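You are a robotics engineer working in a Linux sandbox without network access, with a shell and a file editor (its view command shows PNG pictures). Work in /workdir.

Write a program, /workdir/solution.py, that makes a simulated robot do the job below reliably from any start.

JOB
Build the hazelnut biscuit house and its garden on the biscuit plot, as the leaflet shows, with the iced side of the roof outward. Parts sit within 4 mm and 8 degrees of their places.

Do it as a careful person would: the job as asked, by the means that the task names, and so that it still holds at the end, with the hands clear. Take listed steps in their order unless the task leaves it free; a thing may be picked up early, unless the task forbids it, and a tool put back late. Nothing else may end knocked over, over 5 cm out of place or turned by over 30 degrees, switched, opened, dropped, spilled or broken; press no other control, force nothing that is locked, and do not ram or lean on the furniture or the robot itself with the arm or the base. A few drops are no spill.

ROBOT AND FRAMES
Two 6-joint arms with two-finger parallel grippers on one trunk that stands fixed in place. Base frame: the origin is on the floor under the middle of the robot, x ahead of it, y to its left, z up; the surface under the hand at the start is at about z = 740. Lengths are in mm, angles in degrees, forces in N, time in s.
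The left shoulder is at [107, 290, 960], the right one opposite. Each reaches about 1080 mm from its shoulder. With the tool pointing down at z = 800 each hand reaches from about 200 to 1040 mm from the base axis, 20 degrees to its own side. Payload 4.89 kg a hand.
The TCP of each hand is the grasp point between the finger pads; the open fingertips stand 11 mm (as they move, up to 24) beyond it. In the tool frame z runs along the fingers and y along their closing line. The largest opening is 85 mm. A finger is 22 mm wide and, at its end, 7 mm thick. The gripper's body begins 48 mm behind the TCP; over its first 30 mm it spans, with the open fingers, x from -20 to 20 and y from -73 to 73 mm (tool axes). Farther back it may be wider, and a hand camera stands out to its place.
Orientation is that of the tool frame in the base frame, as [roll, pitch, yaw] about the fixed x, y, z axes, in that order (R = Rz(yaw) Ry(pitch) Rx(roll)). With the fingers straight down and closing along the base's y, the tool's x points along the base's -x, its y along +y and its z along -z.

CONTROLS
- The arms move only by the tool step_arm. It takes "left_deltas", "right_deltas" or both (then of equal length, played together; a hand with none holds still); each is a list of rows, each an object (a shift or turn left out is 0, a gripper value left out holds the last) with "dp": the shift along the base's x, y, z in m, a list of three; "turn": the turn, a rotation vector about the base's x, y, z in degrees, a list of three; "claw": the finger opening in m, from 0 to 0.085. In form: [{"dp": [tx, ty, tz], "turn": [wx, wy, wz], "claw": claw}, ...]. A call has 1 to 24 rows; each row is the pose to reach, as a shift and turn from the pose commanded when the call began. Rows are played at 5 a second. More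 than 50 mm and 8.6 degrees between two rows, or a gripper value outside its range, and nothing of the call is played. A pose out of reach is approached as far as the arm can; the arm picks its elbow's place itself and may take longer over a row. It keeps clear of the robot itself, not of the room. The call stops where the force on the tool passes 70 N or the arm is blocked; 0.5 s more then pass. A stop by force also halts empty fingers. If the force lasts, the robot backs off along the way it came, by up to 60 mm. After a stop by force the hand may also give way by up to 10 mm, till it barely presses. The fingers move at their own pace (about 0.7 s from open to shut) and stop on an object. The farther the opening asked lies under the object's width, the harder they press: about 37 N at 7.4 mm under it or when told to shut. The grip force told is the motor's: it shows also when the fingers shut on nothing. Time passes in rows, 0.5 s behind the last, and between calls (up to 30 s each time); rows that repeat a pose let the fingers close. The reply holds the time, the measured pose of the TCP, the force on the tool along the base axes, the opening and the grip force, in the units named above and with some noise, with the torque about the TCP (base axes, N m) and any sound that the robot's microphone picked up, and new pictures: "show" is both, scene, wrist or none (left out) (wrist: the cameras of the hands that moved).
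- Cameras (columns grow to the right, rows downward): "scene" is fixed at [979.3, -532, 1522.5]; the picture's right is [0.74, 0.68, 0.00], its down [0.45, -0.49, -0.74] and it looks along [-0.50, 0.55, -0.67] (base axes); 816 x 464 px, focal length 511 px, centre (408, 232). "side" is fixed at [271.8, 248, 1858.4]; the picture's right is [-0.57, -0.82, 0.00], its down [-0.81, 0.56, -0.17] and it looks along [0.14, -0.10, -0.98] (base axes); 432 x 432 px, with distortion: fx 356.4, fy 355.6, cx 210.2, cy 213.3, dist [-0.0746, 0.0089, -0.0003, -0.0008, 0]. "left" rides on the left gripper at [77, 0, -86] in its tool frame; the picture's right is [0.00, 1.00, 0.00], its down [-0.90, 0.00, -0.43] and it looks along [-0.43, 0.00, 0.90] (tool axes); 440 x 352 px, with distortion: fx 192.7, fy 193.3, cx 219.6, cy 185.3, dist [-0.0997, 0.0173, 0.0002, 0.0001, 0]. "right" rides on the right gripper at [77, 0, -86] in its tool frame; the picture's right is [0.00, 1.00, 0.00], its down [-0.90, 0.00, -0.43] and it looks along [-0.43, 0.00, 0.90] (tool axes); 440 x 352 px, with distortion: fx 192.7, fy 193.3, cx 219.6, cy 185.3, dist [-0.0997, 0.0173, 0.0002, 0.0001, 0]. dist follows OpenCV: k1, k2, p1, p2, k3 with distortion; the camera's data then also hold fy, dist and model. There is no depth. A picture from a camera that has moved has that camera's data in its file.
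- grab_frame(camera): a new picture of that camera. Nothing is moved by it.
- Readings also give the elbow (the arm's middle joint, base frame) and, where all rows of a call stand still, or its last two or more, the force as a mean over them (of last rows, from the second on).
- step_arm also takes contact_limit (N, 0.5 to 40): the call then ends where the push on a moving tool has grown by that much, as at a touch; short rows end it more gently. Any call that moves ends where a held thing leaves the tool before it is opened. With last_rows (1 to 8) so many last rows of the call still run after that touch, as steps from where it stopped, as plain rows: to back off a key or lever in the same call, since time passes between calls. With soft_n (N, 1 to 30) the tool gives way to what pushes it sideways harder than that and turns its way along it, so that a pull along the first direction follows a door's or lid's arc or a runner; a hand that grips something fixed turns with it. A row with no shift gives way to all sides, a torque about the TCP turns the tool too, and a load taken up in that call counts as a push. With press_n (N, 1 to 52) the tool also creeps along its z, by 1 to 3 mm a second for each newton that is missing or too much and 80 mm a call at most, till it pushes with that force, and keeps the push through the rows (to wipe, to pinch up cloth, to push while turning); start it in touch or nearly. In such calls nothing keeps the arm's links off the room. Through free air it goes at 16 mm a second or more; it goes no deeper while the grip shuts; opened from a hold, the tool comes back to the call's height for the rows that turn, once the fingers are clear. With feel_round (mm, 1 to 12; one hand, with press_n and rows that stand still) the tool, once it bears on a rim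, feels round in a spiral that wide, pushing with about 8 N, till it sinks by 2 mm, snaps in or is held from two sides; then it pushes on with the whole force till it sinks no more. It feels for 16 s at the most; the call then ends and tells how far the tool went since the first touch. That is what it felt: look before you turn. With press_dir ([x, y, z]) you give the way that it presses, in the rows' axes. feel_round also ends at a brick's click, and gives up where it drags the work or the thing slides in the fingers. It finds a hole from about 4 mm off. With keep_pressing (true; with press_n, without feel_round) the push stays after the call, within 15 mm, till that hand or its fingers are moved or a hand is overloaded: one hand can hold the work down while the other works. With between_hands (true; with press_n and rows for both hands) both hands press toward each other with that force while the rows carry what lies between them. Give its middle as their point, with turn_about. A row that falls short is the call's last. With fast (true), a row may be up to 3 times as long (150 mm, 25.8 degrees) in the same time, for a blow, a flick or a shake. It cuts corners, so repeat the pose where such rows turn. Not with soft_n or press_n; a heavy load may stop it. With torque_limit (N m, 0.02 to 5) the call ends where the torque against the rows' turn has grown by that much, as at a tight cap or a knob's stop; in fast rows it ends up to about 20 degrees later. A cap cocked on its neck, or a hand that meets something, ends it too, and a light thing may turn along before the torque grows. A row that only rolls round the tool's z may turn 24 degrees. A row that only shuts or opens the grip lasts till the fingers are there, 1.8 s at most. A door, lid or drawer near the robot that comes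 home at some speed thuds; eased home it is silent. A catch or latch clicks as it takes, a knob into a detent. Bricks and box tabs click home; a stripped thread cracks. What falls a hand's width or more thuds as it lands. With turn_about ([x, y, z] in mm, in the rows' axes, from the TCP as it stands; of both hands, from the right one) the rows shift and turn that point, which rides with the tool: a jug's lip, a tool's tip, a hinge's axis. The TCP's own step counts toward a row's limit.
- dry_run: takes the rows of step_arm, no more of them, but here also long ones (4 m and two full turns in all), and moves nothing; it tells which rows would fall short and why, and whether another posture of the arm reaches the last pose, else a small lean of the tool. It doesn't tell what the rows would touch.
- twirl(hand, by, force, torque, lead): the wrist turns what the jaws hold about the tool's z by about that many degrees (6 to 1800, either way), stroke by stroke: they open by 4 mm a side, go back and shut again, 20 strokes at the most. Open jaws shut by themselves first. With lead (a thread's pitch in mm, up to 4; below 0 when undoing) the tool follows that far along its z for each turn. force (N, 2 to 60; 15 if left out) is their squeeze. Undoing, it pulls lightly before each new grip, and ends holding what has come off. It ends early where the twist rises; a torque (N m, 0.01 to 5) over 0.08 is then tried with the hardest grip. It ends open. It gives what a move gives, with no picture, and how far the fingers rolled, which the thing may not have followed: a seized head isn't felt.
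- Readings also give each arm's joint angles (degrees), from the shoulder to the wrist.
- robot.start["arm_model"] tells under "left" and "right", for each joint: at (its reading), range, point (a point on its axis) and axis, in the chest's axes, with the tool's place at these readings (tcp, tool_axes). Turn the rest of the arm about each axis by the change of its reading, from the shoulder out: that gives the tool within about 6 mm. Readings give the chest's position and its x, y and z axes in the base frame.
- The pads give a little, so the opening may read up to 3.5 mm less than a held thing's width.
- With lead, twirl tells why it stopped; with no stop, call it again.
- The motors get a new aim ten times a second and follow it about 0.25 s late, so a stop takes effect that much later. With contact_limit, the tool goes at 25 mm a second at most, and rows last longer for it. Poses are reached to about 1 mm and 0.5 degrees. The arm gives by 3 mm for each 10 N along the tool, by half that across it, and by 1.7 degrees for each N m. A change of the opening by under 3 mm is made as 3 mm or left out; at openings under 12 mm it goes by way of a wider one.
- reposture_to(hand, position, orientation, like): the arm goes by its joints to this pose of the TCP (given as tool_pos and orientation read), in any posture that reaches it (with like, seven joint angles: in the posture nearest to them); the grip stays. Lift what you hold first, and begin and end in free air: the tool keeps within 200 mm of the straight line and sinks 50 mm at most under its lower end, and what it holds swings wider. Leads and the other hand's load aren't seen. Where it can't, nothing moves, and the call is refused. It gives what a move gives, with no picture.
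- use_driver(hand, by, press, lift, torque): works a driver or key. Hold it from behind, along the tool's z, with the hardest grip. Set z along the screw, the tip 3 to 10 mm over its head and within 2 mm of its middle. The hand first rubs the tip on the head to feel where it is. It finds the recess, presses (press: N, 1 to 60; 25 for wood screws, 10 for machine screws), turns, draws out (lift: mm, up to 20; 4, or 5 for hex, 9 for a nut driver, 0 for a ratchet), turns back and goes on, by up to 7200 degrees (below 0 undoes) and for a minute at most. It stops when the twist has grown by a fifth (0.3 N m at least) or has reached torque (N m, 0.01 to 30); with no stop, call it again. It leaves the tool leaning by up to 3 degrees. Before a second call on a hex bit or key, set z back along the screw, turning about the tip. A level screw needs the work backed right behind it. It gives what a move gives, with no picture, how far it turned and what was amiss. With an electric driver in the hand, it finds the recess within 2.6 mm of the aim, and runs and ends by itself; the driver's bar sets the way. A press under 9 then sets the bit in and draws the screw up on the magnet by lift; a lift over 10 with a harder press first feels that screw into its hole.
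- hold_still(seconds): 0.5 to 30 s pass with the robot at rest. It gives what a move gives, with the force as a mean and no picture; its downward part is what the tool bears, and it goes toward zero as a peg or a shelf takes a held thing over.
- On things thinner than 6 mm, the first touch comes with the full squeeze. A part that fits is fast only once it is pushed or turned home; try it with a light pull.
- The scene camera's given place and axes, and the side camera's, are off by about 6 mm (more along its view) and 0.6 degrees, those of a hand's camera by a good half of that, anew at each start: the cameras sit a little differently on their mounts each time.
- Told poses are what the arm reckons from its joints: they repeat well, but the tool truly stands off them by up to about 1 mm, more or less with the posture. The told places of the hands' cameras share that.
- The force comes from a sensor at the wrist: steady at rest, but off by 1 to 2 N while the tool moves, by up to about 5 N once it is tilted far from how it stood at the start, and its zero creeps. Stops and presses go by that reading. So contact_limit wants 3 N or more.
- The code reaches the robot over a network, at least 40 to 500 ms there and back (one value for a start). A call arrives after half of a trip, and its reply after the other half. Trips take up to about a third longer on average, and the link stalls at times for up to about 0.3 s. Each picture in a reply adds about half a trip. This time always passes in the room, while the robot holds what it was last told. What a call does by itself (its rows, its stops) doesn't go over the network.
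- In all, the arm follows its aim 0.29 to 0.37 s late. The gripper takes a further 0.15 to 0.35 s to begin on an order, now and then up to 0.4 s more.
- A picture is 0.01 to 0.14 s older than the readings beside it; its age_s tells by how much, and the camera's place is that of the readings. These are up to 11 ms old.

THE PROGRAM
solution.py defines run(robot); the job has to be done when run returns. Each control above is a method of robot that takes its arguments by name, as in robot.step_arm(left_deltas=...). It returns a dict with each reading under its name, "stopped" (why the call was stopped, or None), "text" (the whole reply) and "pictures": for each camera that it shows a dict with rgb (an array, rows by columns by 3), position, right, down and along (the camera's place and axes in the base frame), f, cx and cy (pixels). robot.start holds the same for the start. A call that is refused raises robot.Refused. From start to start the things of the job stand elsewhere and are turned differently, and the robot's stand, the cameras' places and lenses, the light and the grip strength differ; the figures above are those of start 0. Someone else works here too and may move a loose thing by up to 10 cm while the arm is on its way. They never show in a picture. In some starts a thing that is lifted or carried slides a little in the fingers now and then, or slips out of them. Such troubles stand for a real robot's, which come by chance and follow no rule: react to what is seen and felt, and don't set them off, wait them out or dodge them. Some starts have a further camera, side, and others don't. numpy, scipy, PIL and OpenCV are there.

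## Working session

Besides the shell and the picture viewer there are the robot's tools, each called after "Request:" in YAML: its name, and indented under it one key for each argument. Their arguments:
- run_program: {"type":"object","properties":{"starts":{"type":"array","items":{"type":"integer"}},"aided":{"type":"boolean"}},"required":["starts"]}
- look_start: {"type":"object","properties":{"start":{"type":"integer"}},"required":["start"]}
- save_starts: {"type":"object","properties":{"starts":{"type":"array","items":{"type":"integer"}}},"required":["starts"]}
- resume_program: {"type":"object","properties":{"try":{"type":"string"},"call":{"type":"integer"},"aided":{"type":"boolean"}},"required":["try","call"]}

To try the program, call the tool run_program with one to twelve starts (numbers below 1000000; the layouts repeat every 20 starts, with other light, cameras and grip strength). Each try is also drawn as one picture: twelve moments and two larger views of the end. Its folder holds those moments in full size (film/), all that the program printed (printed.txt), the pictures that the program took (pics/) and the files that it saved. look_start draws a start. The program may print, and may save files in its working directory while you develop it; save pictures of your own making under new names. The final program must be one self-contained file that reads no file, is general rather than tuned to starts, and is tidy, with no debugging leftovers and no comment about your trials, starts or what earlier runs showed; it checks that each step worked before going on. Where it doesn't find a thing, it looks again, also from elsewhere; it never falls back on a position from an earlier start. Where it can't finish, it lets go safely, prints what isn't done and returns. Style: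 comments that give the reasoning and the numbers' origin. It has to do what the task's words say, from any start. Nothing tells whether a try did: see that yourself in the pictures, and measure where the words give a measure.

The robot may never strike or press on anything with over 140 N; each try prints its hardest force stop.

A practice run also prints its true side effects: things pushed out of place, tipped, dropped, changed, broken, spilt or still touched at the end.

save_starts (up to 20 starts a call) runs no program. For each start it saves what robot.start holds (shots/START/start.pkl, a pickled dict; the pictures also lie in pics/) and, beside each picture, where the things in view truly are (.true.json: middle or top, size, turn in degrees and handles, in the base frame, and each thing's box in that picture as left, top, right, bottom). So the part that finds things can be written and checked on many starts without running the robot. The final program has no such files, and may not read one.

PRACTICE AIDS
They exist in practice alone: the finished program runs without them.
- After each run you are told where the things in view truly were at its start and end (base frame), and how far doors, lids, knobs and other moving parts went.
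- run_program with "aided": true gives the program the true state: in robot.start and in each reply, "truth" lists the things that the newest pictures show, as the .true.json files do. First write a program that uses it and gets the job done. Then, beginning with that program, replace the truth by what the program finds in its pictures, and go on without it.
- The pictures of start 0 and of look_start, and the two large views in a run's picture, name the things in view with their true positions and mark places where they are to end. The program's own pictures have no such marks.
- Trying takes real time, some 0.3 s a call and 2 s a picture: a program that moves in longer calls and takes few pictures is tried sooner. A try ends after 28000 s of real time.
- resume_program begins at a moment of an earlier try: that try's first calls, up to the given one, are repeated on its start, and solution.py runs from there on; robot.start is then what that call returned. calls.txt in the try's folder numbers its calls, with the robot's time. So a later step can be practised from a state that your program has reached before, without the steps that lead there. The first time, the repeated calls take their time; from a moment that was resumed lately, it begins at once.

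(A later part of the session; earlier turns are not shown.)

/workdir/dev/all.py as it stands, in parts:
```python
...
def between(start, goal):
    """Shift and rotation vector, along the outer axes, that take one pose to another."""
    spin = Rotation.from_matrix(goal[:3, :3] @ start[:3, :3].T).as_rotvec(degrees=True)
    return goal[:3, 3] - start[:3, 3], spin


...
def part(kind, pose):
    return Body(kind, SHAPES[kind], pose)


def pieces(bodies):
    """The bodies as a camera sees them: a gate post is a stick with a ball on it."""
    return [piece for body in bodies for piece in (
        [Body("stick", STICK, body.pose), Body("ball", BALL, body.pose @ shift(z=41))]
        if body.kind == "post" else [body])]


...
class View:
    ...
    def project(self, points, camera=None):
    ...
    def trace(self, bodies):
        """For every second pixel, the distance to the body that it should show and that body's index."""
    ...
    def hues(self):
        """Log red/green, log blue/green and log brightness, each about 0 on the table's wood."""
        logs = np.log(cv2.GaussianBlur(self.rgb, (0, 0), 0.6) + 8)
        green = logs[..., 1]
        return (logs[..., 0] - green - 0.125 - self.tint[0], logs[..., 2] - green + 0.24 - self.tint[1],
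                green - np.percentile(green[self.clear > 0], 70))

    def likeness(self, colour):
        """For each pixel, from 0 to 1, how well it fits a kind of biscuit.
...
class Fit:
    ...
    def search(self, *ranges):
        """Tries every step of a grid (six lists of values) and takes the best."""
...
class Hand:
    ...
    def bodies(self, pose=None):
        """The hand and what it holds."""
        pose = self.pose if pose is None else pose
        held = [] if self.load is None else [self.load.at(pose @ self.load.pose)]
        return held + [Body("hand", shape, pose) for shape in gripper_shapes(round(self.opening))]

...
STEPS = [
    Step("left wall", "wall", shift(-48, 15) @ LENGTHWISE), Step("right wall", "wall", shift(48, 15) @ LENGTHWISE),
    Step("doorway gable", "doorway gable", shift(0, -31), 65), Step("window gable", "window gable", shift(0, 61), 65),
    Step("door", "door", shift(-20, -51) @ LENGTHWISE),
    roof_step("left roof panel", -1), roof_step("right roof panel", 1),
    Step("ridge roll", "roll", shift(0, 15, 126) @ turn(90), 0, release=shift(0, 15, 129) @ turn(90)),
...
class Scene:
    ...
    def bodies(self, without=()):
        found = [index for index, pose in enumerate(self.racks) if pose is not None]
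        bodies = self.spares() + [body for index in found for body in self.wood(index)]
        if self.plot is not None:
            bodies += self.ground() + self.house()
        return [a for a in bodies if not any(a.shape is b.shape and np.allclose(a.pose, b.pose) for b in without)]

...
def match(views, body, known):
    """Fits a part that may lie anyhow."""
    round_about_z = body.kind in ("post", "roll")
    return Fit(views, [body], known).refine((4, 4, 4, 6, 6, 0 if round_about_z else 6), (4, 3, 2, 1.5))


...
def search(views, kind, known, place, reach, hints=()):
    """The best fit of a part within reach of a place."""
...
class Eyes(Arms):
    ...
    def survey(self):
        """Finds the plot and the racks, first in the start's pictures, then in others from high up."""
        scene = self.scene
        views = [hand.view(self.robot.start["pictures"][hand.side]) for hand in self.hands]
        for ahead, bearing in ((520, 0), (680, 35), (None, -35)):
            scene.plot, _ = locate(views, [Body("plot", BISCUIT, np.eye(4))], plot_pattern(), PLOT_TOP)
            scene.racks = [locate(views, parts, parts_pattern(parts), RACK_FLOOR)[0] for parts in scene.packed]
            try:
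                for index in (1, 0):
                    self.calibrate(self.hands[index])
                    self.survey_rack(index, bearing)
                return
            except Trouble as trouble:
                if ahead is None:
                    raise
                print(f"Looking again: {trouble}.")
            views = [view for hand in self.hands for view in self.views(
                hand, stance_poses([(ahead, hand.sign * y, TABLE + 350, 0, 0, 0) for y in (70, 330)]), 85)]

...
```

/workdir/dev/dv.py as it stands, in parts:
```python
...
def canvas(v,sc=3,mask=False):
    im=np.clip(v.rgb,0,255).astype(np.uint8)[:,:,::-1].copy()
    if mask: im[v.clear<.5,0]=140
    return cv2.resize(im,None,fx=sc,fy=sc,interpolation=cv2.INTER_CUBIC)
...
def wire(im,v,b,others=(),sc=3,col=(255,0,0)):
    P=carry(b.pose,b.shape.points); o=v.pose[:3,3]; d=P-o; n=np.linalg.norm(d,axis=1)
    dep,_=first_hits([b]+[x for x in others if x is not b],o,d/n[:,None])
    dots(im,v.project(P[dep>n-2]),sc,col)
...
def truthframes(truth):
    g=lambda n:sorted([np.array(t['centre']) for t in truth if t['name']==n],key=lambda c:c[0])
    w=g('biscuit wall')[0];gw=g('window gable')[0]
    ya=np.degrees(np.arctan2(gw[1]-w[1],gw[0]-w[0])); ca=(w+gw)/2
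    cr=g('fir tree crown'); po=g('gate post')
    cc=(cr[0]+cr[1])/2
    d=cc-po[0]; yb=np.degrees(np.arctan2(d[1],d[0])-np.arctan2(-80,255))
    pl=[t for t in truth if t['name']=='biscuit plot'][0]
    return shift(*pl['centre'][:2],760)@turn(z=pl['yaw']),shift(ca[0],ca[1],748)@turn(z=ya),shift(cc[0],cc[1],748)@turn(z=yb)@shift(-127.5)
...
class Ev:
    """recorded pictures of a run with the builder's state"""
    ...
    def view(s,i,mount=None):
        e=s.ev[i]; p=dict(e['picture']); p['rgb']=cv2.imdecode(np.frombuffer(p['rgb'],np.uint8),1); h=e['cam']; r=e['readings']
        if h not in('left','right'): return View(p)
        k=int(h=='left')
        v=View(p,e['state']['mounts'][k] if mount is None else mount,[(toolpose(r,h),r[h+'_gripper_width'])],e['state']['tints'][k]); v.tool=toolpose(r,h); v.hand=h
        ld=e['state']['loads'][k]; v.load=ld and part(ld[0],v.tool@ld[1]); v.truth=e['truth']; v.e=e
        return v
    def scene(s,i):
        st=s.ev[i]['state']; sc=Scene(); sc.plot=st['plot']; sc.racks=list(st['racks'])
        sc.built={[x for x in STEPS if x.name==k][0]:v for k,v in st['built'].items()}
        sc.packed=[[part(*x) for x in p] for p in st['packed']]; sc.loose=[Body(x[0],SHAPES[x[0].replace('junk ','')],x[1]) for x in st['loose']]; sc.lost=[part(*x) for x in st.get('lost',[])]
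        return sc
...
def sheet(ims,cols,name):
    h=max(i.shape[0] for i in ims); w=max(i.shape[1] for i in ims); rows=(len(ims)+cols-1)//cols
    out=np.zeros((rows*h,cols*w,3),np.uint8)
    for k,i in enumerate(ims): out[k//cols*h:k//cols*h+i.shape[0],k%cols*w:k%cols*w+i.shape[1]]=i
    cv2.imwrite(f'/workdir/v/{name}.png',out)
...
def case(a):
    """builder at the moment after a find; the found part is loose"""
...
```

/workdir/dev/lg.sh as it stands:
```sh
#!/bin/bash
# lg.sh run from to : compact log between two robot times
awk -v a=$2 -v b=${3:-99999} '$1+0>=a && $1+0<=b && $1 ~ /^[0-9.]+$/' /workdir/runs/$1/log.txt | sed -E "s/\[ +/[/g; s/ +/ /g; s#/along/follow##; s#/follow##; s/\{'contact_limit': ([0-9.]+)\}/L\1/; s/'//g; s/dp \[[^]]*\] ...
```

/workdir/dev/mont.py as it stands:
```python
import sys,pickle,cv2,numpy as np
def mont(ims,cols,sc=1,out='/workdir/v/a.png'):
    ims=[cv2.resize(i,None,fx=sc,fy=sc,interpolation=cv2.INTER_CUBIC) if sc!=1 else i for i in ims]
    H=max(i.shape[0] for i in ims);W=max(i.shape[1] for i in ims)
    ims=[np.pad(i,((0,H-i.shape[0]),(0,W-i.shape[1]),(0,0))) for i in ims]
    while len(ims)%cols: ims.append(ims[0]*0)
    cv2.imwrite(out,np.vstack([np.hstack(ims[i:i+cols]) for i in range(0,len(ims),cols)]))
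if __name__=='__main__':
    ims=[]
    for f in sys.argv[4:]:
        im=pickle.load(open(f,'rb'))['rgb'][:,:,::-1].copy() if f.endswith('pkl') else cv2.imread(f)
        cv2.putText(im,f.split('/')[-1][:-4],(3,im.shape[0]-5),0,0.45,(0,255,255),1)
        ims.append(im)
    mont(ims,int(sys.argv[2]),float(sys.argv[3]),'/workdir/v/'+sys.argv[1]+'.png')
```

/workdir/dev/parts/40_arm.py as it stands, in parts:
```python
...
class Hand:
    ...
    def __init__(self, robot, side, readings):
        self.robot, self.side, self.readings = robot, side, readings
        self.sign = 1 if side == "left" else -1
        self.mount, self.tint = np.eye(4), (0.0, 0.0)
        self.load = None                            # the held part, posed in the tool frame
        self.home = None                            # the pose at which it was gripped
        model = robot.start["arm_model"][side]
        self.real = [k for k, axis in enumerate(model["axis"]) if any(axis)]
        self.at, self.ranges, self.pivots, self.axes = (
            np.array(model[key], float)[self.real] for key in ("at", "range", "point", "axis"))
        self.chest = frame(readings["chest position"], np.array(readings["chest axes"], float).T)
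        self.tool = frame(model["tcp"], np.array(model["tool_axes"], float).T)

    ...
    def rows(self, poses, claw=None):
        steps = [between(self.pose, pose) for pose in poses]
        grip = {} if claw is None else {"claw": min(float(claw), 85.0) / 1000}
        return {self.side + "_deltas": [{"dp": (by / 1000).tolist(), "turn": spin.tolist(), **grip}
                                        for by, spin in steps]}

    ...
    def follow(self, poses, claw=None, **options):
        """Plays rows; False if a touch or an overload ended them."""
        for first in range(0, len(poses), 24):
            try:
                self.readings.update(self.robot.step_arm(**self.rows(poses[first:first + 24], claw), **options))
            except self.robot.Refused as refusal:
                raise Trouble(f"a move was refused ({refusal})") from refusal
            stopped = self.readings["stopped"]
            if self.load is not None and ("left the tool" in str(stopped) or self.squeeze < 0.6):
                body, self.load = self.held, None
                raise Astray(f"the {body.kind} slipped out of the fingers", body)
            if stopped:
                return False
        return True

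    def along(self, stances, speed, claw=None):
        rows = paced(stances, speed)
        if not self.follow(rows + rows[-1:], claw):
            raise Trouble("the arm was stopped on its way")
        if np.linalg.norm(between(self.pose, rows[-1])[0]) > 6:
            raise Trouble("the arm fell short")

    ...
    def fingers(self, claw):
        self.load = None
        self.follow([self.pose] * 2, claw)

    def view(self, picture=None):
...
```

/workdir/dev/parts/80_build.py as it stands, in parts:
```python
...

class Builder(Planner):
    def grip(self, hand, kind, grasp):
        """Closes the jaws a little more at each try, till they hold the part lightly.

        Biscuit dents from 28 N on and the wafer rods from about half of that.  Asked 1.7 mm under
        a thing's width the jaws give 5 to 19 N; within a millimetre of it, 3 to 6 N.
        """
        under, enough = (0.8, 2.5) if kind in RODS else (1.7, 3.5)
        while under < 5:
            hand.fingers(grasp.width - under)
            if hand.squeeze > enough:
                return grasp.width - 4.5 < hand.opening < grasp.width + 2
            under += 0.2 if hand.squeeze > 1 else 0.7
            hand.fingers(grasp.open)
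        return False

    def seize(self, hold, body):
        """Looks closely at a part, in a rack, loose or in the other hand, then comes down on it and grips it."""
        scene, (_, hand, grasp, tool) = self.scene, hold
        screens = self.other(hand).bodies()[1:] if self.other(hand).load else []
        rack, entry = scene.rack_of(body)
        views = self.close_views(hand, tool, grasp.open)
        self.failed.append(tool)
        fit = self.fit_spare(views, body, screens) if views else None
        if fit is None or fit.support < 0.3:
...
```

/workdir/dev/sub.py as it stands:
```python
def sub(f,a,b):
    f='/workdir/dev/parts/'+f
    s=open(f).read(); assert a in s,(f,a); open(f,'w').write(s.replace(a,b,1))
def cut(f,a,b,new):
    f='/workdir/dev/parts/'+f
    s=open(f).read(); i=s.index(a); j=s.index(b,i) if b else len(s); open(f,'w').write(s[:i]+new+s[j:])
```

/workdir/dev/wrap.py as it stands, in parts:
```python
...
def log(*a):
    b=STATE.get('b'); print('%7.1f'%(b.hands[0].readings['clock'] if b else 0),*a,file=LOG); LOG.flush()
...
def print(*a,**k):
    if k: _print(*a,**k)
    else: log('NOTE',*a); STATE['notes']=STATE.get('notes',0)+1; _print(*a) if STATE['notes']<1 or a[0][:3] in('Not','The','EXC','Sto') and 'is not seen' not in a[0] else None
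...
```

```bash
cd /workdir/dev; cat t8.out; cat > t.py <<'E'
import re,glob,collections
D=collections.defaultdict(list)
for d in sorted(glob.glob('/workdir/runs/023*')):
    for l in open(d+'/log.txt'):
        m=re.search(r'GRIPS (\w+) (.*)',l)
        if m:
            G=collections.defaultdict(list)
            for x in m.group(2).split():
                u,r=x.split(':'); w,f=r.split('/'); a,b=f.split('>'); G[u].append(a+('' if abs(float(a.rstrip('!'))-float(b))<1 else '>'+b))
            D[m.group(1)].append(d[-2:]+' '+' | '.join(u+': '+' '.join(v) for u,v in G.items()))
for k,v in D.items(): print(k); print('\n'.join('  '+x for x in v))
E
python3 t.py
```

```text
0 r0/17 r-1/11 r0/15 r0/13 l-4/21 r0/14 r0/29 l0/19 r0/20 l-1/27 l-1/21 l0/17 l0/29 l0/18 l0/18 l-1/13 l-1/15 l-2/16 l-2/16 t 4.6
1 r0/19 r-1/17 r0/17 r0/16 l-4/22 r0/22 r0/18 l0/17 r0/24 l-1/18 l-1/23 l0/17 l0/21 l0/18 l0/27 l-1/8 l-1/22 l-3/21 l-2/20 t 3.1
2 r0/17 r-1/21 r0/14 r0/16 r-4/27 r0/19 r0/27 l0/18 r0/28 l-1/33 l-1/10 l0/37 l0/13 l0/29 WARN left side fence 0 [2, 1] l0/13 r-1/23 l-1/16 l-2/24 l-2/24 t 3.0
3 r0/21 r-1/16 r0/17 r0/15 l-4/23 r0/21 r0/19 l0/18 r0/25 l-1/15 l-1/24 l0/17 l0/21 l0/15 l0/23 l-1/15 l-1/23 l-2/18 l-2/20 t 3.7
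4 r0/18 r-1/13 r0/18 r0/13 l-4/21 r0/17 r0/29 l0/20 r0/20 l-1/26 l-1/21 l0/23 l0/24 l0/17 l0/19 l-1/12 l-1/12 l-2/17 l-2/17 t 3.0
5 r0/20 r-1/16 r0/15 r0/15 l-4/22 r0/31 r0/18 l0/18 r0/23 l-1/18 r-3/23 l0/17 l-3/23 WARN right fir crown 0 [2, 1] l0/14 l0/27 l-1/8 l-1/21 l-2/19 l-3/22 t 3.2
6 r0/16 r-1/16 r0/14 r0/20 l-4/23 r0/30 r0/15 l0/16 r0/31 l-1/19 l-1/13 l0/19 l0/11 l0/20 l0/24 l-1/21 l-1/25 l-2/29 l-2/29 t 4.6
7 r0/20 r-1/20 r0/15 r0/21 l-4/24 r0/27 r0/18 l0/17 r0/33 l-1/20 l-1/16 l0/19 l0/13 l0/19 l0/25 l-1/22 l-1/25 l-2/29 l-2/38 t 3.0
8 r0/20 r-1/14 r0/16 r0/16 l-4/22 r0/22 r0/17 l0/18 r0/25 l-1/18 l-1/24 l0/14 l0/23 l0/13 l0/28 l-1/17 l-1/23 l-2/22 l-2/24 t 3.4
9 r0/20 r-1/17 r0/17 r0/17 l-4/22 r0/23 r0/18 l0/17 r0/25 l-1/16 l-1/24 l0/15 l0/22 l0/14 l0/25 l-1/16 l-1/22 l-2/19 l-2/25 t 4.1
10 r0/18 r-1/16 r0/16 r0/16 l-4/23 r0/21 r0/18 l0/19 r0/24 l-1/17 l-1/26 l0/16 l0/34 l0/15 l0/27 l-1/17 l-1/24 l-2/19 l-2/24 t 3.7
11 r0/21 r-1/16 r0/15 r0/15 l-4/24 r0/30 r0/18 l0/19 r0/24 l-1/15 l-1/24 l0/15 l0/24 l0/13 l0/26 l-1/15 l-1/21 l-2/20 l-2/23 t 3.9
12 r0/20 r-1/16 r0/18 r0/17 l-4/19 r0/17 r0/29 l0/18 r0/24 l-1/24 WARN left fir foot 0 [2, 1] l-1/20 l-3/14 WARN left fir crown 0 [2, 1] l0/25 l0/16 l0/16 l-1/13 l-1/13 l-2/15 l-2/15 t 3.2
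13 r0/20 r-1/13 r0/14 r0/14 l-4/22 r0/21 r0/17 l0/18 r0/23 l-1/19 l-1/24 WARN right fir foot 0 [2, 1] l0/16 l-3/22 l0/13 l0/29 l-1/17 l-1/24 l-2/20 l-2/23 t 2.6
14 r0/18 r-1/16 r0/16 r0/15 l-4/22 r0/20 r0/19 l0/17 r0/24 l-1/14 l-1/23 l0/18 l0/22 l0/14 l0/26 l-1/16 l-1/22 l-2/18 l-2/25 t 3.9
15 r0/22 r-1/16 r0/16 r0/15 l-4/22 r0/22 r0/20 l0/16 r0/23 l-1/13 l-1/28 l0/18 l0/23 l0/14 l0/26 l-1/16 l-1/23 l-2/20 l-2/21 t 2.9
16 r0/19 r-1/14 r0/14 r0/15 l-4/22 r0/29 r0/17 l0/19 r0/24 l-1/17 l-1/26 l-1/15 l0/22 l0/14 l0/26 l-1/16 l-1/19 l-2/21 l-2/23 t 4.1
17 r0/17 r-1/12 r0/17 r0/15 l-4/22 r0/21 r0/17 WARN right roof panel 0 [2, 1] l0/17 r0/24 l-1/16 l-1/23 l0/14 l0/23 l0/14 l0/27 l-1/16 l-1/24 l-2/20 l-2/21 t 3.7
18 r0/17 r-1/18 r0/17 r0/22 l-4/26 r0/18 r0/26 l0/18 r0/33 l-1/34 l-1/15 l0/31 l0/15 l0/31 l0/13 l-1/25 l-1/9 l-2/24 l-2/25 t 3.5
19 r0/24 r-1/18 r0/18 r0/15 l-4/23 r0/29 r0/20 l0/19 r0/24 l-1/19 l-1/27 l0/16 l0/22 l0/14 l0/25 l-1/16 l-1/20 l-2/20 l-2/23 t 3.2
roll
  11 0.8: 1.0 1.0 0.8 0.1 0.8 | 1.0: 0.8 1.1 0.9 0.6 0.8 | 1.2: 0.8 0.9 0.7 0.9 0.3
  13 0.8: 0.6 1.1 1.3 0.5 1.2 | 1.0: 0.7 0.3>1.3 1.0 0.8 1.1 | 1.2: 1.5 1.5 1.6 1.6 1.6
  t4 0.8: 1.3 1.4 1.0 0.6 0.6 | 1.0: 1.3 0.9 0.8 1.0 0.4 | 1.2: 1.4 1.4 0.8 0.8 1.1
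  t5 0.8: 1.3 0.7 1.1 1.3 0.3 | 1.0: 0.8 1.4 0.8 0.9 0.9 | 1.2: 1.0 1.1 1.7 1.6 0.5
  t9 0.8: 0.8 0.8 1.4 1.2 0.6 | 1.0: 0.9 1.0 1.0 0.9 0.7 | 1.2: 1.6 0.8 1.4 1.7 1.1
post
  11 0.8: 0.4 0.7 0.2 | 1.0: 1.6 2.0 1.4>2.4 | 1.2: 2.0 2.6 1.2 | 1.4: 2.1 1.8 1.9
  13 0.8: 2.5 0.7 0.8 | 1.0: 3.2 2.4 2.3 | 1.2: 3.7 2.9 2.9 | 1.4: 3.2 3.3 3.2
  t4 0.8: 2.2 0.1 1.1 | 1.0: 3.5 2.6 2.1 | 1.2: 3.3 2.9 3.6 | 1.4: 3.4 3.2 3.2
  t5 0.8: 2.1 1.2 1.3 | 1.0: 3.3 3.9 3.4 | 1.2: 4.2 4.5 4.6 | 1.4: 4.5 4.3 4.6
  t9 0.8: 2.4 0.3 0.7 | 1.0: 2.9 2.3 3.3 | 1.2: 2.7 3.4 2.7 | 1.4: 3.4 2.9 3.0
chimney
  11 0.8: 1.8 2.4 2.5 | 1.0: 2.0 1.7 1.7 | 1.2: 2.1 2.0 2.0 | 1.4: 2.3 2.7 2.3
  13 0.8: 2.6 0.7 0.9 | 1.0: 2.7 3.0 2.3 | 1.2: 2.9 3.5 2.8 | 1.4: 3.2 3.0 2.9
  t4 0.8: 2.0 0.4 1.1 | 1.0: 2.9 2.9 2.8 | 1.2: 3.3 3.1 3.9 | 1.4: 3.6 3.1 3.4
  t5 0.8: 2.7 1.3 1.4 | 1.0: 3.6 3.8 3.6 | 1.2: 4.2 4.1 4.1 | 1.4: 3.8 4.6 4.2
  t9 0.8: 3.8>2.6 0.9 0.8 | 1.0: 2.9 2.2 2.6 | 1.2: 2.8 2.9 3.0 | 1.4: 2.9 3.0 2.9
door
  11 1.0: 3.9 2.6 2.4 1.9 2.0 | 1.2: 2.5 2.4 1.9 2.1 2.3
  13 1.0: 0.5 2.2 3.2 4.1 4.1 | 1.2: 27.4 3.3 3.9 4.1 4.0
  t4 1.0: 3.2 4.0 3.4 3.5 3.7 | 1.2: 3.1 3.7 3.5 4.0 3.6
  t5 1.0: 7.5 6.0 5.2 5.1 5.0 | 1.2: 5.7 4.9 4.8 5.0 5.1
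  t9 1.0: 3.4 3.6 3.3 3.5 3.5 | 1.2: 3.4 3.6 3.1 3.2 3.1
foot
  11 1.4: 19.4 4.1 19.0 4.2 18.7 3.6 19.2 3.7
  13 1.4: 4.1 4.3>3.1 3.8 3.7 3.3 2.8 3.9 3.8
  t4 1.4: 3.7 4.0 3.9 3.4 3.3 3.6 3.7 3.8
  t5 1.4: 4.6 5.1 4.7 4.9 4.7 5.6 5.0 5.3
  t9 1.4: 3.6 3.8 3.4 3.0 3.4 2.8 3.6 3.0
fence
  11 1.7: 18.8 5.1 2.9 18.7 4.4 3.4 19.2 4.9
  13 1.7: 28.2 27.5 27.8 26.8>28.0 27.8 28.1 27.9 28.6>27.4
  t4 1.7: 27.9 0.6 0.1 0.0 4.5 0.6 0.1 0.0
  t5 1.7: 37.1 0.4 0.2 0.1 6.5 0.7 0.1 0.0
  t9 1.7: 26.8 26.9 27.2 27.3 26.8 27.4 27.4 27.0
wall
  11 1.7: 3.1 18.0 17.1 17.5 17.7>18.7 17.6 17.4 17.7
  13 1.7: 7.2 5.5 4.5 4.2 4.8 3.9 4.2 4.3
  t4 1.7: 6.6 4.9 4.6 4.7 4.8 4.6 4.4 4.9
  t5 1.7: 7.0 6.1 5.8 6.4 7.0 6.9 6.3 7.0
  t9 1.7: 5.8>6.9 5.1 4.6 4.1 4.5 4.1 3.8 4.1
```

```bash
cd /workdir/runs; grep -h "GRIPS fence" 023_start{4,5,9,11}/log.txt | cut -c20-; grep -h "GRIPS foot" 023_start11/log.txt | cut -c20-; grep -h "GRIPS door" 023_start13/log.txt | cut -c20-; grep -h "GRIPS wall" 023_start{11,5}/log.txt | cut -c20-;  grep -h "GRIPS roll" 023_start{11,5}/log.txt | cut -c20-
```

```text
fence 1.7:6.1/27.9>27.1 1.7:6.1/0.6>0.1 1.7:6.1/0.1>0.1 1.7:6.3/0.0>0.1 1.7:6.1/4.5>4.3 1.7:6.1/0.6>0.5 1.7:6.1/0.1>0.0 1.7:6.3/0.0>0.1
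fence 1.7:6.0/37.1>37.5 1.7:6.0/0.4>0.2 1.7:6.0/0.2>0.0 1.7:6.3/0.1>0.1 1.7:6.0/6.5>5.6 1.7:6.0/0.7>0.3 1.7:6.0/0.1>0.1 1.7:6.3/0.0>0.1
fence 1.7:6.8/26.8>27.0 1.7:6.8/26.9>27.1 1.7:6.8/27.2>26.8 1.7:6.8/27.3>26.7 1.7:6.8/26.8>26.9 1.7:6.8/27.4>26.9 1.7:6.8/27.4>27.0 1.7:6.8/27.0>26.9
fence 1.7:6.8/18.8>17.9 1.7:6.8/5.1>4.6 1.7:6.8/2.9>3.1 1.7:6.8/18.7>18.7 1.7:6.8/4.4>4.3 1.7:6.8/3.4>2.9 1.7:6.8/19.2>18.6 1.7:6.8/4.9>4.9
foot 1.4:6.8/19.4>19.1 1.4:6.8/4.1>3.6 1.4:6.8/19.0>19.7 1.4:6.8/4.2>4.0 1.4:6.8/18.7>19.1 1.4:6.8/3.6>3.6 1.4:6.8/19.2>19.1 1.4:6.8/3.7>3.7
door 1.0:6.8/0.5>0.4 1.2:6.8/27.4>27.5 1.0:6.8/2.2>2.3 1.2:6.8/3.3>3.0 1.0:6.8/3.2>3.9 1.2:6.8/3.9>4.0 1.0:6.8/4.1>3.9 1.2:6.8/4.1>3.6 1.0:6.8/4.1>4.0 1.2:6.8/4.0>3.9
wall 1.7:6.8/3.1>3.0 1.7:6.8/18.0>17.5 1.7:6.8/17.1>18.0 1.7:6.8/17.5>17.9 1.7:6.8/17.7>18.7 1.7:6.8/17.6>17.6 1.7:6.8/17.4>17.8 1.7:6.8/17.7>17.3
wall 1.7:6.9/7.0>6.8 1.7:6.9/6.1>6.0 1.7:6.9/5.8>6.7 1.7:6.9/6.4>6.3 1.7:6.9/7.0>6.5 1.7:6.9/6.9>6.9 1.7:6.9/6.3>6.8 1.7:6.9/7.0>6.6
roll 0.8:11.2/1.0>1.2 1.0:11.6/0.8>0.7 1.2:11.2/0.8>1.4 0.8:11.6/1.0>1.1 1.0:11.2/1.1>1.2 1.2:11.6/0.9>0.7 0.8:12.0/0.8>1.1 1.0:11.2/0.9>0.8 1.2:11.6/0.7>0.7 0.8:12.0/0.1>0.7 1.0:11.2/0.6>0.9 1.2:11.6/0.9>0.7 0.8:12.0/0.8>0.0 1.0:11.2/0.8>1.0 1.2:11.6/0.3>0.5
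roll 0.8:11.1/1.3>1.0 1.0:11.1/0.8>1.2 1.2:11.7/1.0>0.6 0.8:11.7/0.7>0.5 1.0:11.1/1.4>1.6 1.2:11.1/1.1>1.0 0.8:11.7/1.1>1.1 1.0:11.7/0.8>1.1 1.2:10.8/1.7>1.5 0.8:11.1/1.3>1.0 1.0:11.1/0.9>1.0 1.2:10.8/1.6>1.7 0.8:11.7/0.3>0.0 1.0:11.1/0.9>0.8 1.2:11.1/0.5>0.7
```

```bash
cd /workdir/dev; cat > t.py <<'E'
from sub import *
cut('80_build.py','    def grip(self','    def seize(','''    def grip(self, hand, kind, grasp):
        """Closes the jaws a little more at each try, till they hold the part lightly.

        Asked a millimetre under a thing's width they give 2 to 5 N.  From about 1.4 mm on they may
        give eight times that, and biscuit dents at 27 N: so only weak jaws are asked for more.
        """
        enough, most = GRIPS.get(kind, (3.0, 3.5))
        under, last = 1.0, -1.0
        while True:
            hand.fingers(grasp.width - under)
            if hand.squeeze < last + 0.5:           # the first tries also push the part to the middle
                under += 0.25
            last = hand.squeeze
            if last > enough or under > most:
                hand.firmness = last
                return last > enough / 2 and hand.opening < grasp.width + 3
            hand.fingers(grasp.open)

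''')
sub('80_build.py','''

class Builder(''','''# The squeeze that is enough for the hollow wafer rods, and how far under their width the jaws may be asked.
GRIPS = {"roll": (0.75, 1.3), "chimney": (1.9, 1.6)}


class Builder(''')
sub('40_arm.py','self.squeeze < 0.6)','self.squeeze < (self.firmness - 1) / 5)')
sub('40_arm.py','''        self.home = None                            # the pose at which it was gripped
''','''        self.home, self.firmness = None, 0.0        # the pose at which it was gripped, and the squeeze then
''')
sub('40_arm.py','''        self.follow([self.pose] * 2, claw)
''','''        for _ in range(3):                          # a part that the pads touch and lose ends the call early
            if self.follow([self.pose] * 2, claw):
                return
''')
sub('40_arm.py','''        if not self.follow(rows + rows[-1:], claw):
            raise''','''        if not self.follow(rows + rows[-1:], claw):
            done = np.argmin([np.linalg.norm(np.hstack(between(self.pose, row))) for row in rows])
            self.follow(rows[:done][::-1][:8])
            raise''')
E
python3 t.py; F=1 W=150 ./lg.sh 022_start5 440 560 | grep -v "along" | head -50
```

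```text
 444.1 NOTE SIMULATED DROP [work, build, insert, feel] 4 26
 444.1 #209 r insert/feel 7 L3 -> [656.9 -65.5 908.2] [-179.7 0.1 84. ] F [-0.1 0.2 0.4] w 10.8 0.0 
 446.3 #210 r fingers/follow 2 -> [656.9 -65.5 908.3] [-179.7 0.1 84. ] F [0. 0.3 0.1] w 10.8 0.2 
 447.4 !!!!! TROUBLE the doorway gable slipped out of the fingers
 447.4 NOTE Doorway gable: the doorway gable slipped out of the fingers.
 447.4 #211 r fingers/follow 2 -> [656.9 -65.5 908.3] [-179.7 0.1 84. ] F [0.1 0. 0.3] w 15.6 0.0 
 455.7 #214 picture 59 right find/look_about/views/view
 458.1 #216 picture 60 right find/look_about/views/view
 463.4 #218 picture 61 right find/look_about/views/view
 468.6 #220 picture 62 right find/look_about/views/view
 471.2 #222 picture 63 right find/look_about/views/view
 471.2 fit [work, find, sight_plot] plot 1 step [-0. 0.43 -0.14 0.08 0.07 0.07] sup 0.97 seen 1077
 471.2 fit [find, search, match] doorway gable 1 step [1.17 1.33 -2.48 -0.8 1.42 -1.26] sup 0.09 seen 446
 471.2 fit [find, search, match] doorway gable 1 step [1.23 1.42 0.42 -0.5 2.55 -0.21] sup 0.15 seen 297
 471.2 fit [find, search, match] doorway gable 1 step [1.26 0.39 -2.47 -0.24 1.14 -1.16] sup 0.11 seen 273
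 471.2 fit [find, search, match] doorway gable 1 step [3.4 0.05 1.34 -1.77 2.23 0.6 ] sup 0.12 seen 349
 471.2 fit [find, search, match] doorway gable 1 step [-3.18 -1.23 5.44 3.5 -1.77 1.29] sup 0.22 seen 228
 471.2 fit [find, search, match] doorway gable 1 step [0.13 2.03 2.25 -1.84 -2.51 1.31] sup 0.09 seen 362
 471.2 fit [find, search, match] doorway gable 1 step [0.72 -0.44 0.89 0.69 0.66 0.08] sup 0.22 seen 231
 471.2 fit [find, search, match] doorway gable 1 step [0.86 -2.22 0.97 0.57 2.34 1.91] sup 0.06 seen 264
 471.2 fit [find, search, match] doorway gable 1 step [-0.99 1.28 0.85 -0.73 -2.98 1.21] sup 0.05 seen 261
 471.2 fit [work, find, search] doorway gable 1 step [-0.79 1.25 -1.43 0. 0. -1.13] sup 0.03 seen 464
 471.2 !!!!! TROUBLE the doorway gable is not found
 471.2 NOTE Doorway gable: the doorway gable is not found.
 486.7 #225 picture 64 right find/look_about/views/view
 489.1 #227 picture 65 right find/look_about/views/view
 491.5 #229 picture 66 right find/look_about/views/view
 494.0 #231 picture 67 right find/look_about/views/view
 496.6 #233 picture 68 right find/look_about/views/view
 496.6 fit [work, find, sight_plot] plot 1 step [0.01 0.06 0.04 0.17 0.03 -0.01] sup 0.98 seen 1157
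 496.6 fit [find, search, match] doorway gable 1 step [-0.98 1.72 -3.53 -1.06 -0.57 -0.54] sup 0.10 seen 443
 496.6 fit [find, search, match] doorway gable 1 step [1.37 0.5 2.26 0.48 -0.48 -0.83] sup 0.10 seen 348
 496.6 fit [find, search, match] doorway gable 1 step [1.21 -1.66 -0.48 -2.51 3.16 -5.13] sup 0.12 seen 351
 496.6 fit [find, search, match] doorway gable 1 step [0.51 2.01 0.22 1.29 0.97 1.07] sup 0.12 seen 300
 496.6 fit [find, search, match] doorway gable 1 step [-0.36 0.12 -0.08 -2.08 -3.24 2.1 ] sup 0.12 seen 332
 496.6 fit [find, search, match] doorway gable 1 step [-1.07 -0.92 -2.22 2.65 6.24 -0.49] sup 0.10 seen 387
 496.6 fit [find, search, match] doorway gable 1 step [0.78 0.22 -1.02 -0.4 0.66 0.12] sup 0.11 seen 292
 496.6 fit [find, search, match] doorway gable 1 step [-2.44 -1.36 -0.91 0.01 1.7 1.4 ] sup 0.07 seen 304
 496.6 fit [find, search, match] doorway gable 1 step [1.52 0.85 -0.4 -0.33 -0.05 4.21] sup 0.07 seen 302
 496.6 fit [work, find, search] doorway gable 1 step [0.1 -0.16 -0.22 0. 0. -1.47] sup 0.06 seen 537
 516.1 #236 picture 69 left find/look_about/views/view
 520.9 #238 picture 70 left find/look_about/views/view
 523.5 #240 picture 71 left find/look_about/views/view
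 523.5 fit [work, find, sight_plot] plot 1 step [-2.95 -0.83 0.2 0. -0. 0.11] sup 0.95 seen 340
 523.5 fit [find, search, match] doorway gable 1 step [-0.85 2.25 -1.85 4.22 1.82 -1.49] sup 0.15 seen 58
 523.5 fit [find, search, match] doorway gable 1 step [0.41 2.63 1.68 4.01 -1.36 -2.82] sup 0.13 seen 127
 523.5 fit [find, search, match] doorway gable 1 step [1.1 1.46 -0.38 6.23 0.68 -0.28] sup 0.23 seen 149
 523.5 fit [find, search, match] doorway gable 1 step [-1.94 0.88 0.28 2.44 -5.17 -0.77] sup 0.23 seen 85
 523.5 fit [find, search, match] doorway gable 1 step [-1.79 -0.33 -0.26 0.92 1.63 -0.95] sup 0.20 seen 98
 523.5 fit [find, search, match] doorway gable 1 step [1.57 -1.17 0.96 0.93 -2.08 -0.89] sup 0.12 seen 96
```

```bash
cd /workdir/dev; cat > t.py <<'E'
from dv import *
E=Ev('022_start5')
ims=[]
for j in (58,59,60,62):
    v=E.view(j); im=canvas(v,1.0); ims.append(im)
sheet(ims,2,'a')
print([ (t['name'],t['centre']) for t in E.ev[60]['truth'] if 'gable' in t['name']], E.scene(60).lost[0].centre)
E
python3 t.py
```

```text
[('window gable', [774.0, -365.0, 808.0]), ('doorway gable', [656.0, -65.0, 820.0])] [656.63 -65.81 863.52]
```

View /workdir/v/a.png

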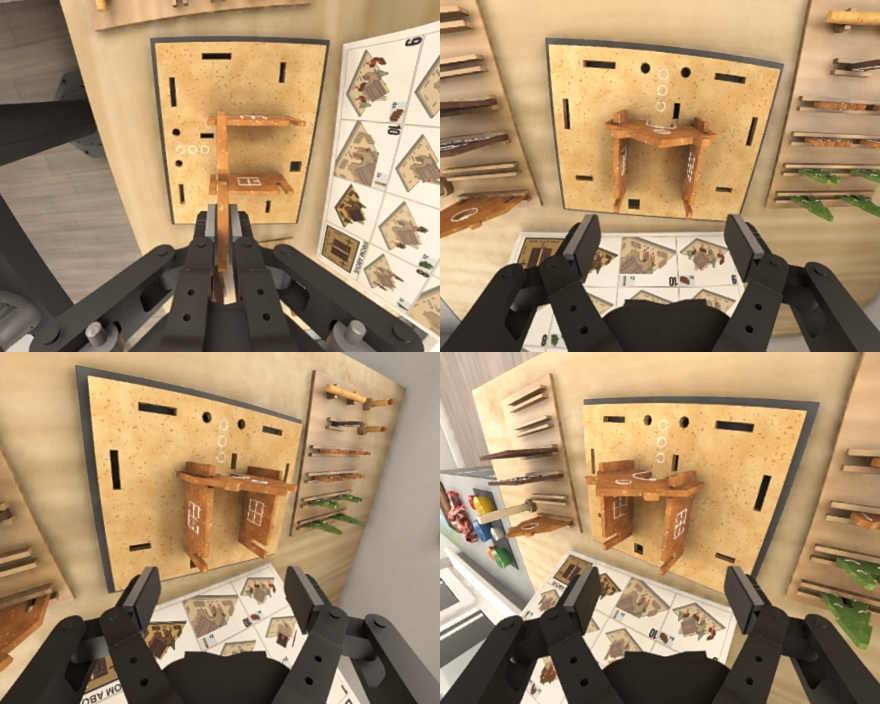

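```bash
cd /workdir/dev; cat > t.py <<'E'
from dv import *
E=Ev('022_start5')
vs=[E.view(j) for j in range(59,64)]; sc=E.scene(60)
f=match(vs,part('doorway gable',sc.plot@STEPS[2].place),sc.bodies()); print(f.support,f.seen)
ims=[cv2.cvtColor((v.likeness('orange')*255).astype(np.uint8),cv2.COLOR_GRAY2BGR)[:260] for v in (vs[0],vs[3])]
sheet(ims,2,'a')
# colour of plot top per start and hand
for r in sorted(glob.glob('/workdir/runs/018*')+glob.glob('/workdir/runs/023*')):
    E=Ev(r.split('/')[-1]); out=r[-11:]
    for h in ('left','right'):
        R=[]
        for j,e in enumerate(E.ev[:16]):
            if 'calibrate' in e['by'] and e['cam']==h:
                v=E.view(j); sc=E.scene(16); d,ix=v.trace(sc.bodies()); k=[b.kind for b in sc.bodies()]
                H=np.stack(v.hues(),-1)[::2,::2]; cl=v.clear[::2,::2]>0
                m=(ix==k.index('plot'))&cl; m2=np.isin(ix,[i for i,b in enumerate(sc.bodies()) if b.kind=='rack'])&cl; m3=np.isin(ix,[i for i,b in enumerate(sc.bodies()) if b.kind in('wall','fence','window gable')])&cl
                R.append([*np.median(H[m],0),np.median(v.rgb[::2,::2][m][:,0]),*np.median(H[m2],0)[:2],*np.median(H[m3],0)[:2]])
        out+=' '+h[0]+str(np.median(R,0).round(2))
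    print(out)
E
python3 t.py
```

```text
0.7249613888260945 318.8861463481321
/018_start0 l[  0.04  -0.1    0.   229.5    0.05   0.01   0.23  -0.16] r[  0.03  -0.09   0.02 220.     0.05   0.01   0.22  -0.15]
/018_start1 l[  0.03  -0.11  -0.   207.     0.02   0.02   0.22  -0.18] r[  0.03  -0.1   -0.   201.5    0.01   0.02   0.21  -0.16]
018_start11 l[  0.04  -0.11  -0.01 242.5    0.06  -0.     0.25  -0.19] r[  0.04  -0.17  -0.01 255.     0.1   -0.07   0.29  -0.24]
018_start12 l[  0.03  -0.12   0.01 220.5    0.02  -0.01   0.19  -0.17] r[  0.04  -0.12   0.01 211.     0.04  -0.01   0.23  -0.2 ]
018_start13 l[  0.04  -0.11  -0.01 233.5    0.03   0.02   0.24  -0.18] r[  0.03  -0.11   0.   207.     0.03   0.01   0.22  -0.17]
/018_start2 l[  0.02  -0.1   -0.   216.     0.03   0.01   0.23  -0.19] r[ -0.    -0.12   0.   254.     0.04  -0.03   0.21  -0.18]
/018_start3 l[  0.05  -0.14   0.   230.5    0.05  -0.04   0.2   -0.18] r[  0.07  -0.14   0.   252.5    0.09  -0.05   0.27  -0.21]
/018_start4 l[  0.05  -0.13  -0.   233.     0.06  -0.04   0.24  -0.2 ] r[  0.05  -0.12   0.01 226.5    0.07  -0.03   0.25  -0.2 ]
/018_start5 l[  0.1   -0.16  -0.01 217.     0.1   -0.05   0.29  -0.24] r[  0.08  -0.16  -0.01 239.     0.09  -0.05   0.28  -0.24]
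/018_start6 l[  0.06  -0.13   0.02 242.     0.06  -0.03   0.18  -0.11] r[  0.04  -0.12   0.02 202.5    0.05  -0.02   0.24  -0.19]
/018_start7 l[  0.08  -0.15  -0.01 223.     0.08  -0.05   0.23  -0.18] r[  0.03  -0.1   -0.   235.     0.04  -0.01   0.2   -0.15]
/018_start9 l[  0.03  -0.12  -0.   215.     0.03   0.     0.2   -0.18] r[  0.07  -0.14   0.01 208.5    0.07  -0.04   0.25  -0.2 ]
023_start11 l[  0.04  -0.11  -0.01 241.5    0.05  -0.     0.24  -0.18] r[  0.04  -0.17  -0.01 255.     0.1   -0.07   0.29  -0.24]
023_start13 l[  0.04  -0.11  -0.01 233.5    0.03   0.01   0.24  -0.18] r[  0.03  -0.11  -0.   210.     0.03   0.01   0.21  -0.17]
/023_start4 l[  0.05  -0.13  -0.   233.     0.06  -0.03   0.24  -0.21] r[  0.05  -0.12   0.01 226.5    0.07  -0.03   0.25  -0.2 ]
/023_start5 l[  0.1   -0.16  -0.01 216.5    0.1   -0.05   0.29  -0.24] r[  0.08  -0.16  -0.01 246.     0.09  -0.05   0.28  -0.25]
/023_start9 l[  0.03  -0.12  -0.   214.5    0.02   0.     0.19  -0.18] r[  0.06  -0.14   0.   208.5    0.07  -0.04   0.25  -0.19]
```

View /workdir/v/a.png

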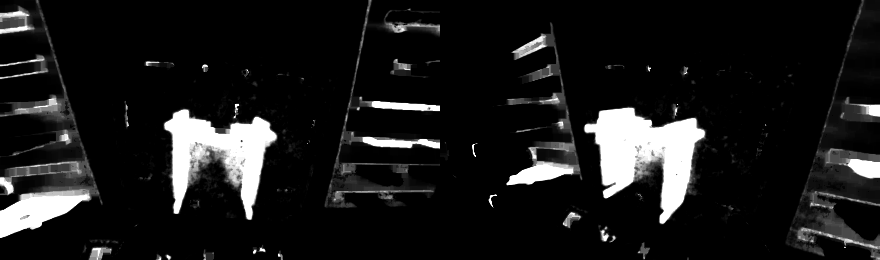

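```bash
cd /workdir/dev; cat > gal3.py <<'E'
# first-round views of a find, with the found pose (blue) and the true centre (red)
from dv import *
ims=[]
for a in sys.argv[1:]:
    E,b,body,step=case(a); i=int(a.split(':')[1])
    j=i
    while 'find' in E.ev[j-1]['by'] and i-j<9: j-=1
    v=E.view(j); im=canvas(v,2)
    for p in pieces([body]): wire(im,v,p,[],2)
    for t in v.truth or []:
        if t['name']=='gate post': cv2.circle(im,tuple(int(x) for x in v.project(np.array(t['centre']))*2),22,(0,0,255),1)
    im=cv2.resize(im[:500,100:780],None,fx=.66,fy=.66,interpolation=cv2.INTER_AREA)
    cv2.putText(im,a[3:]+' '+body.kind,(3,14),0,.45,(0,0,255),1); ims.append(im)
sheet(ims,3,'a')
E
python3 gal3.py 022s4:417 022s6:362 022s9:350 022s11:394 022s4:82 022s4:171 022s5:302 022s5:340 022s13:184
```

```text
(no output)
```

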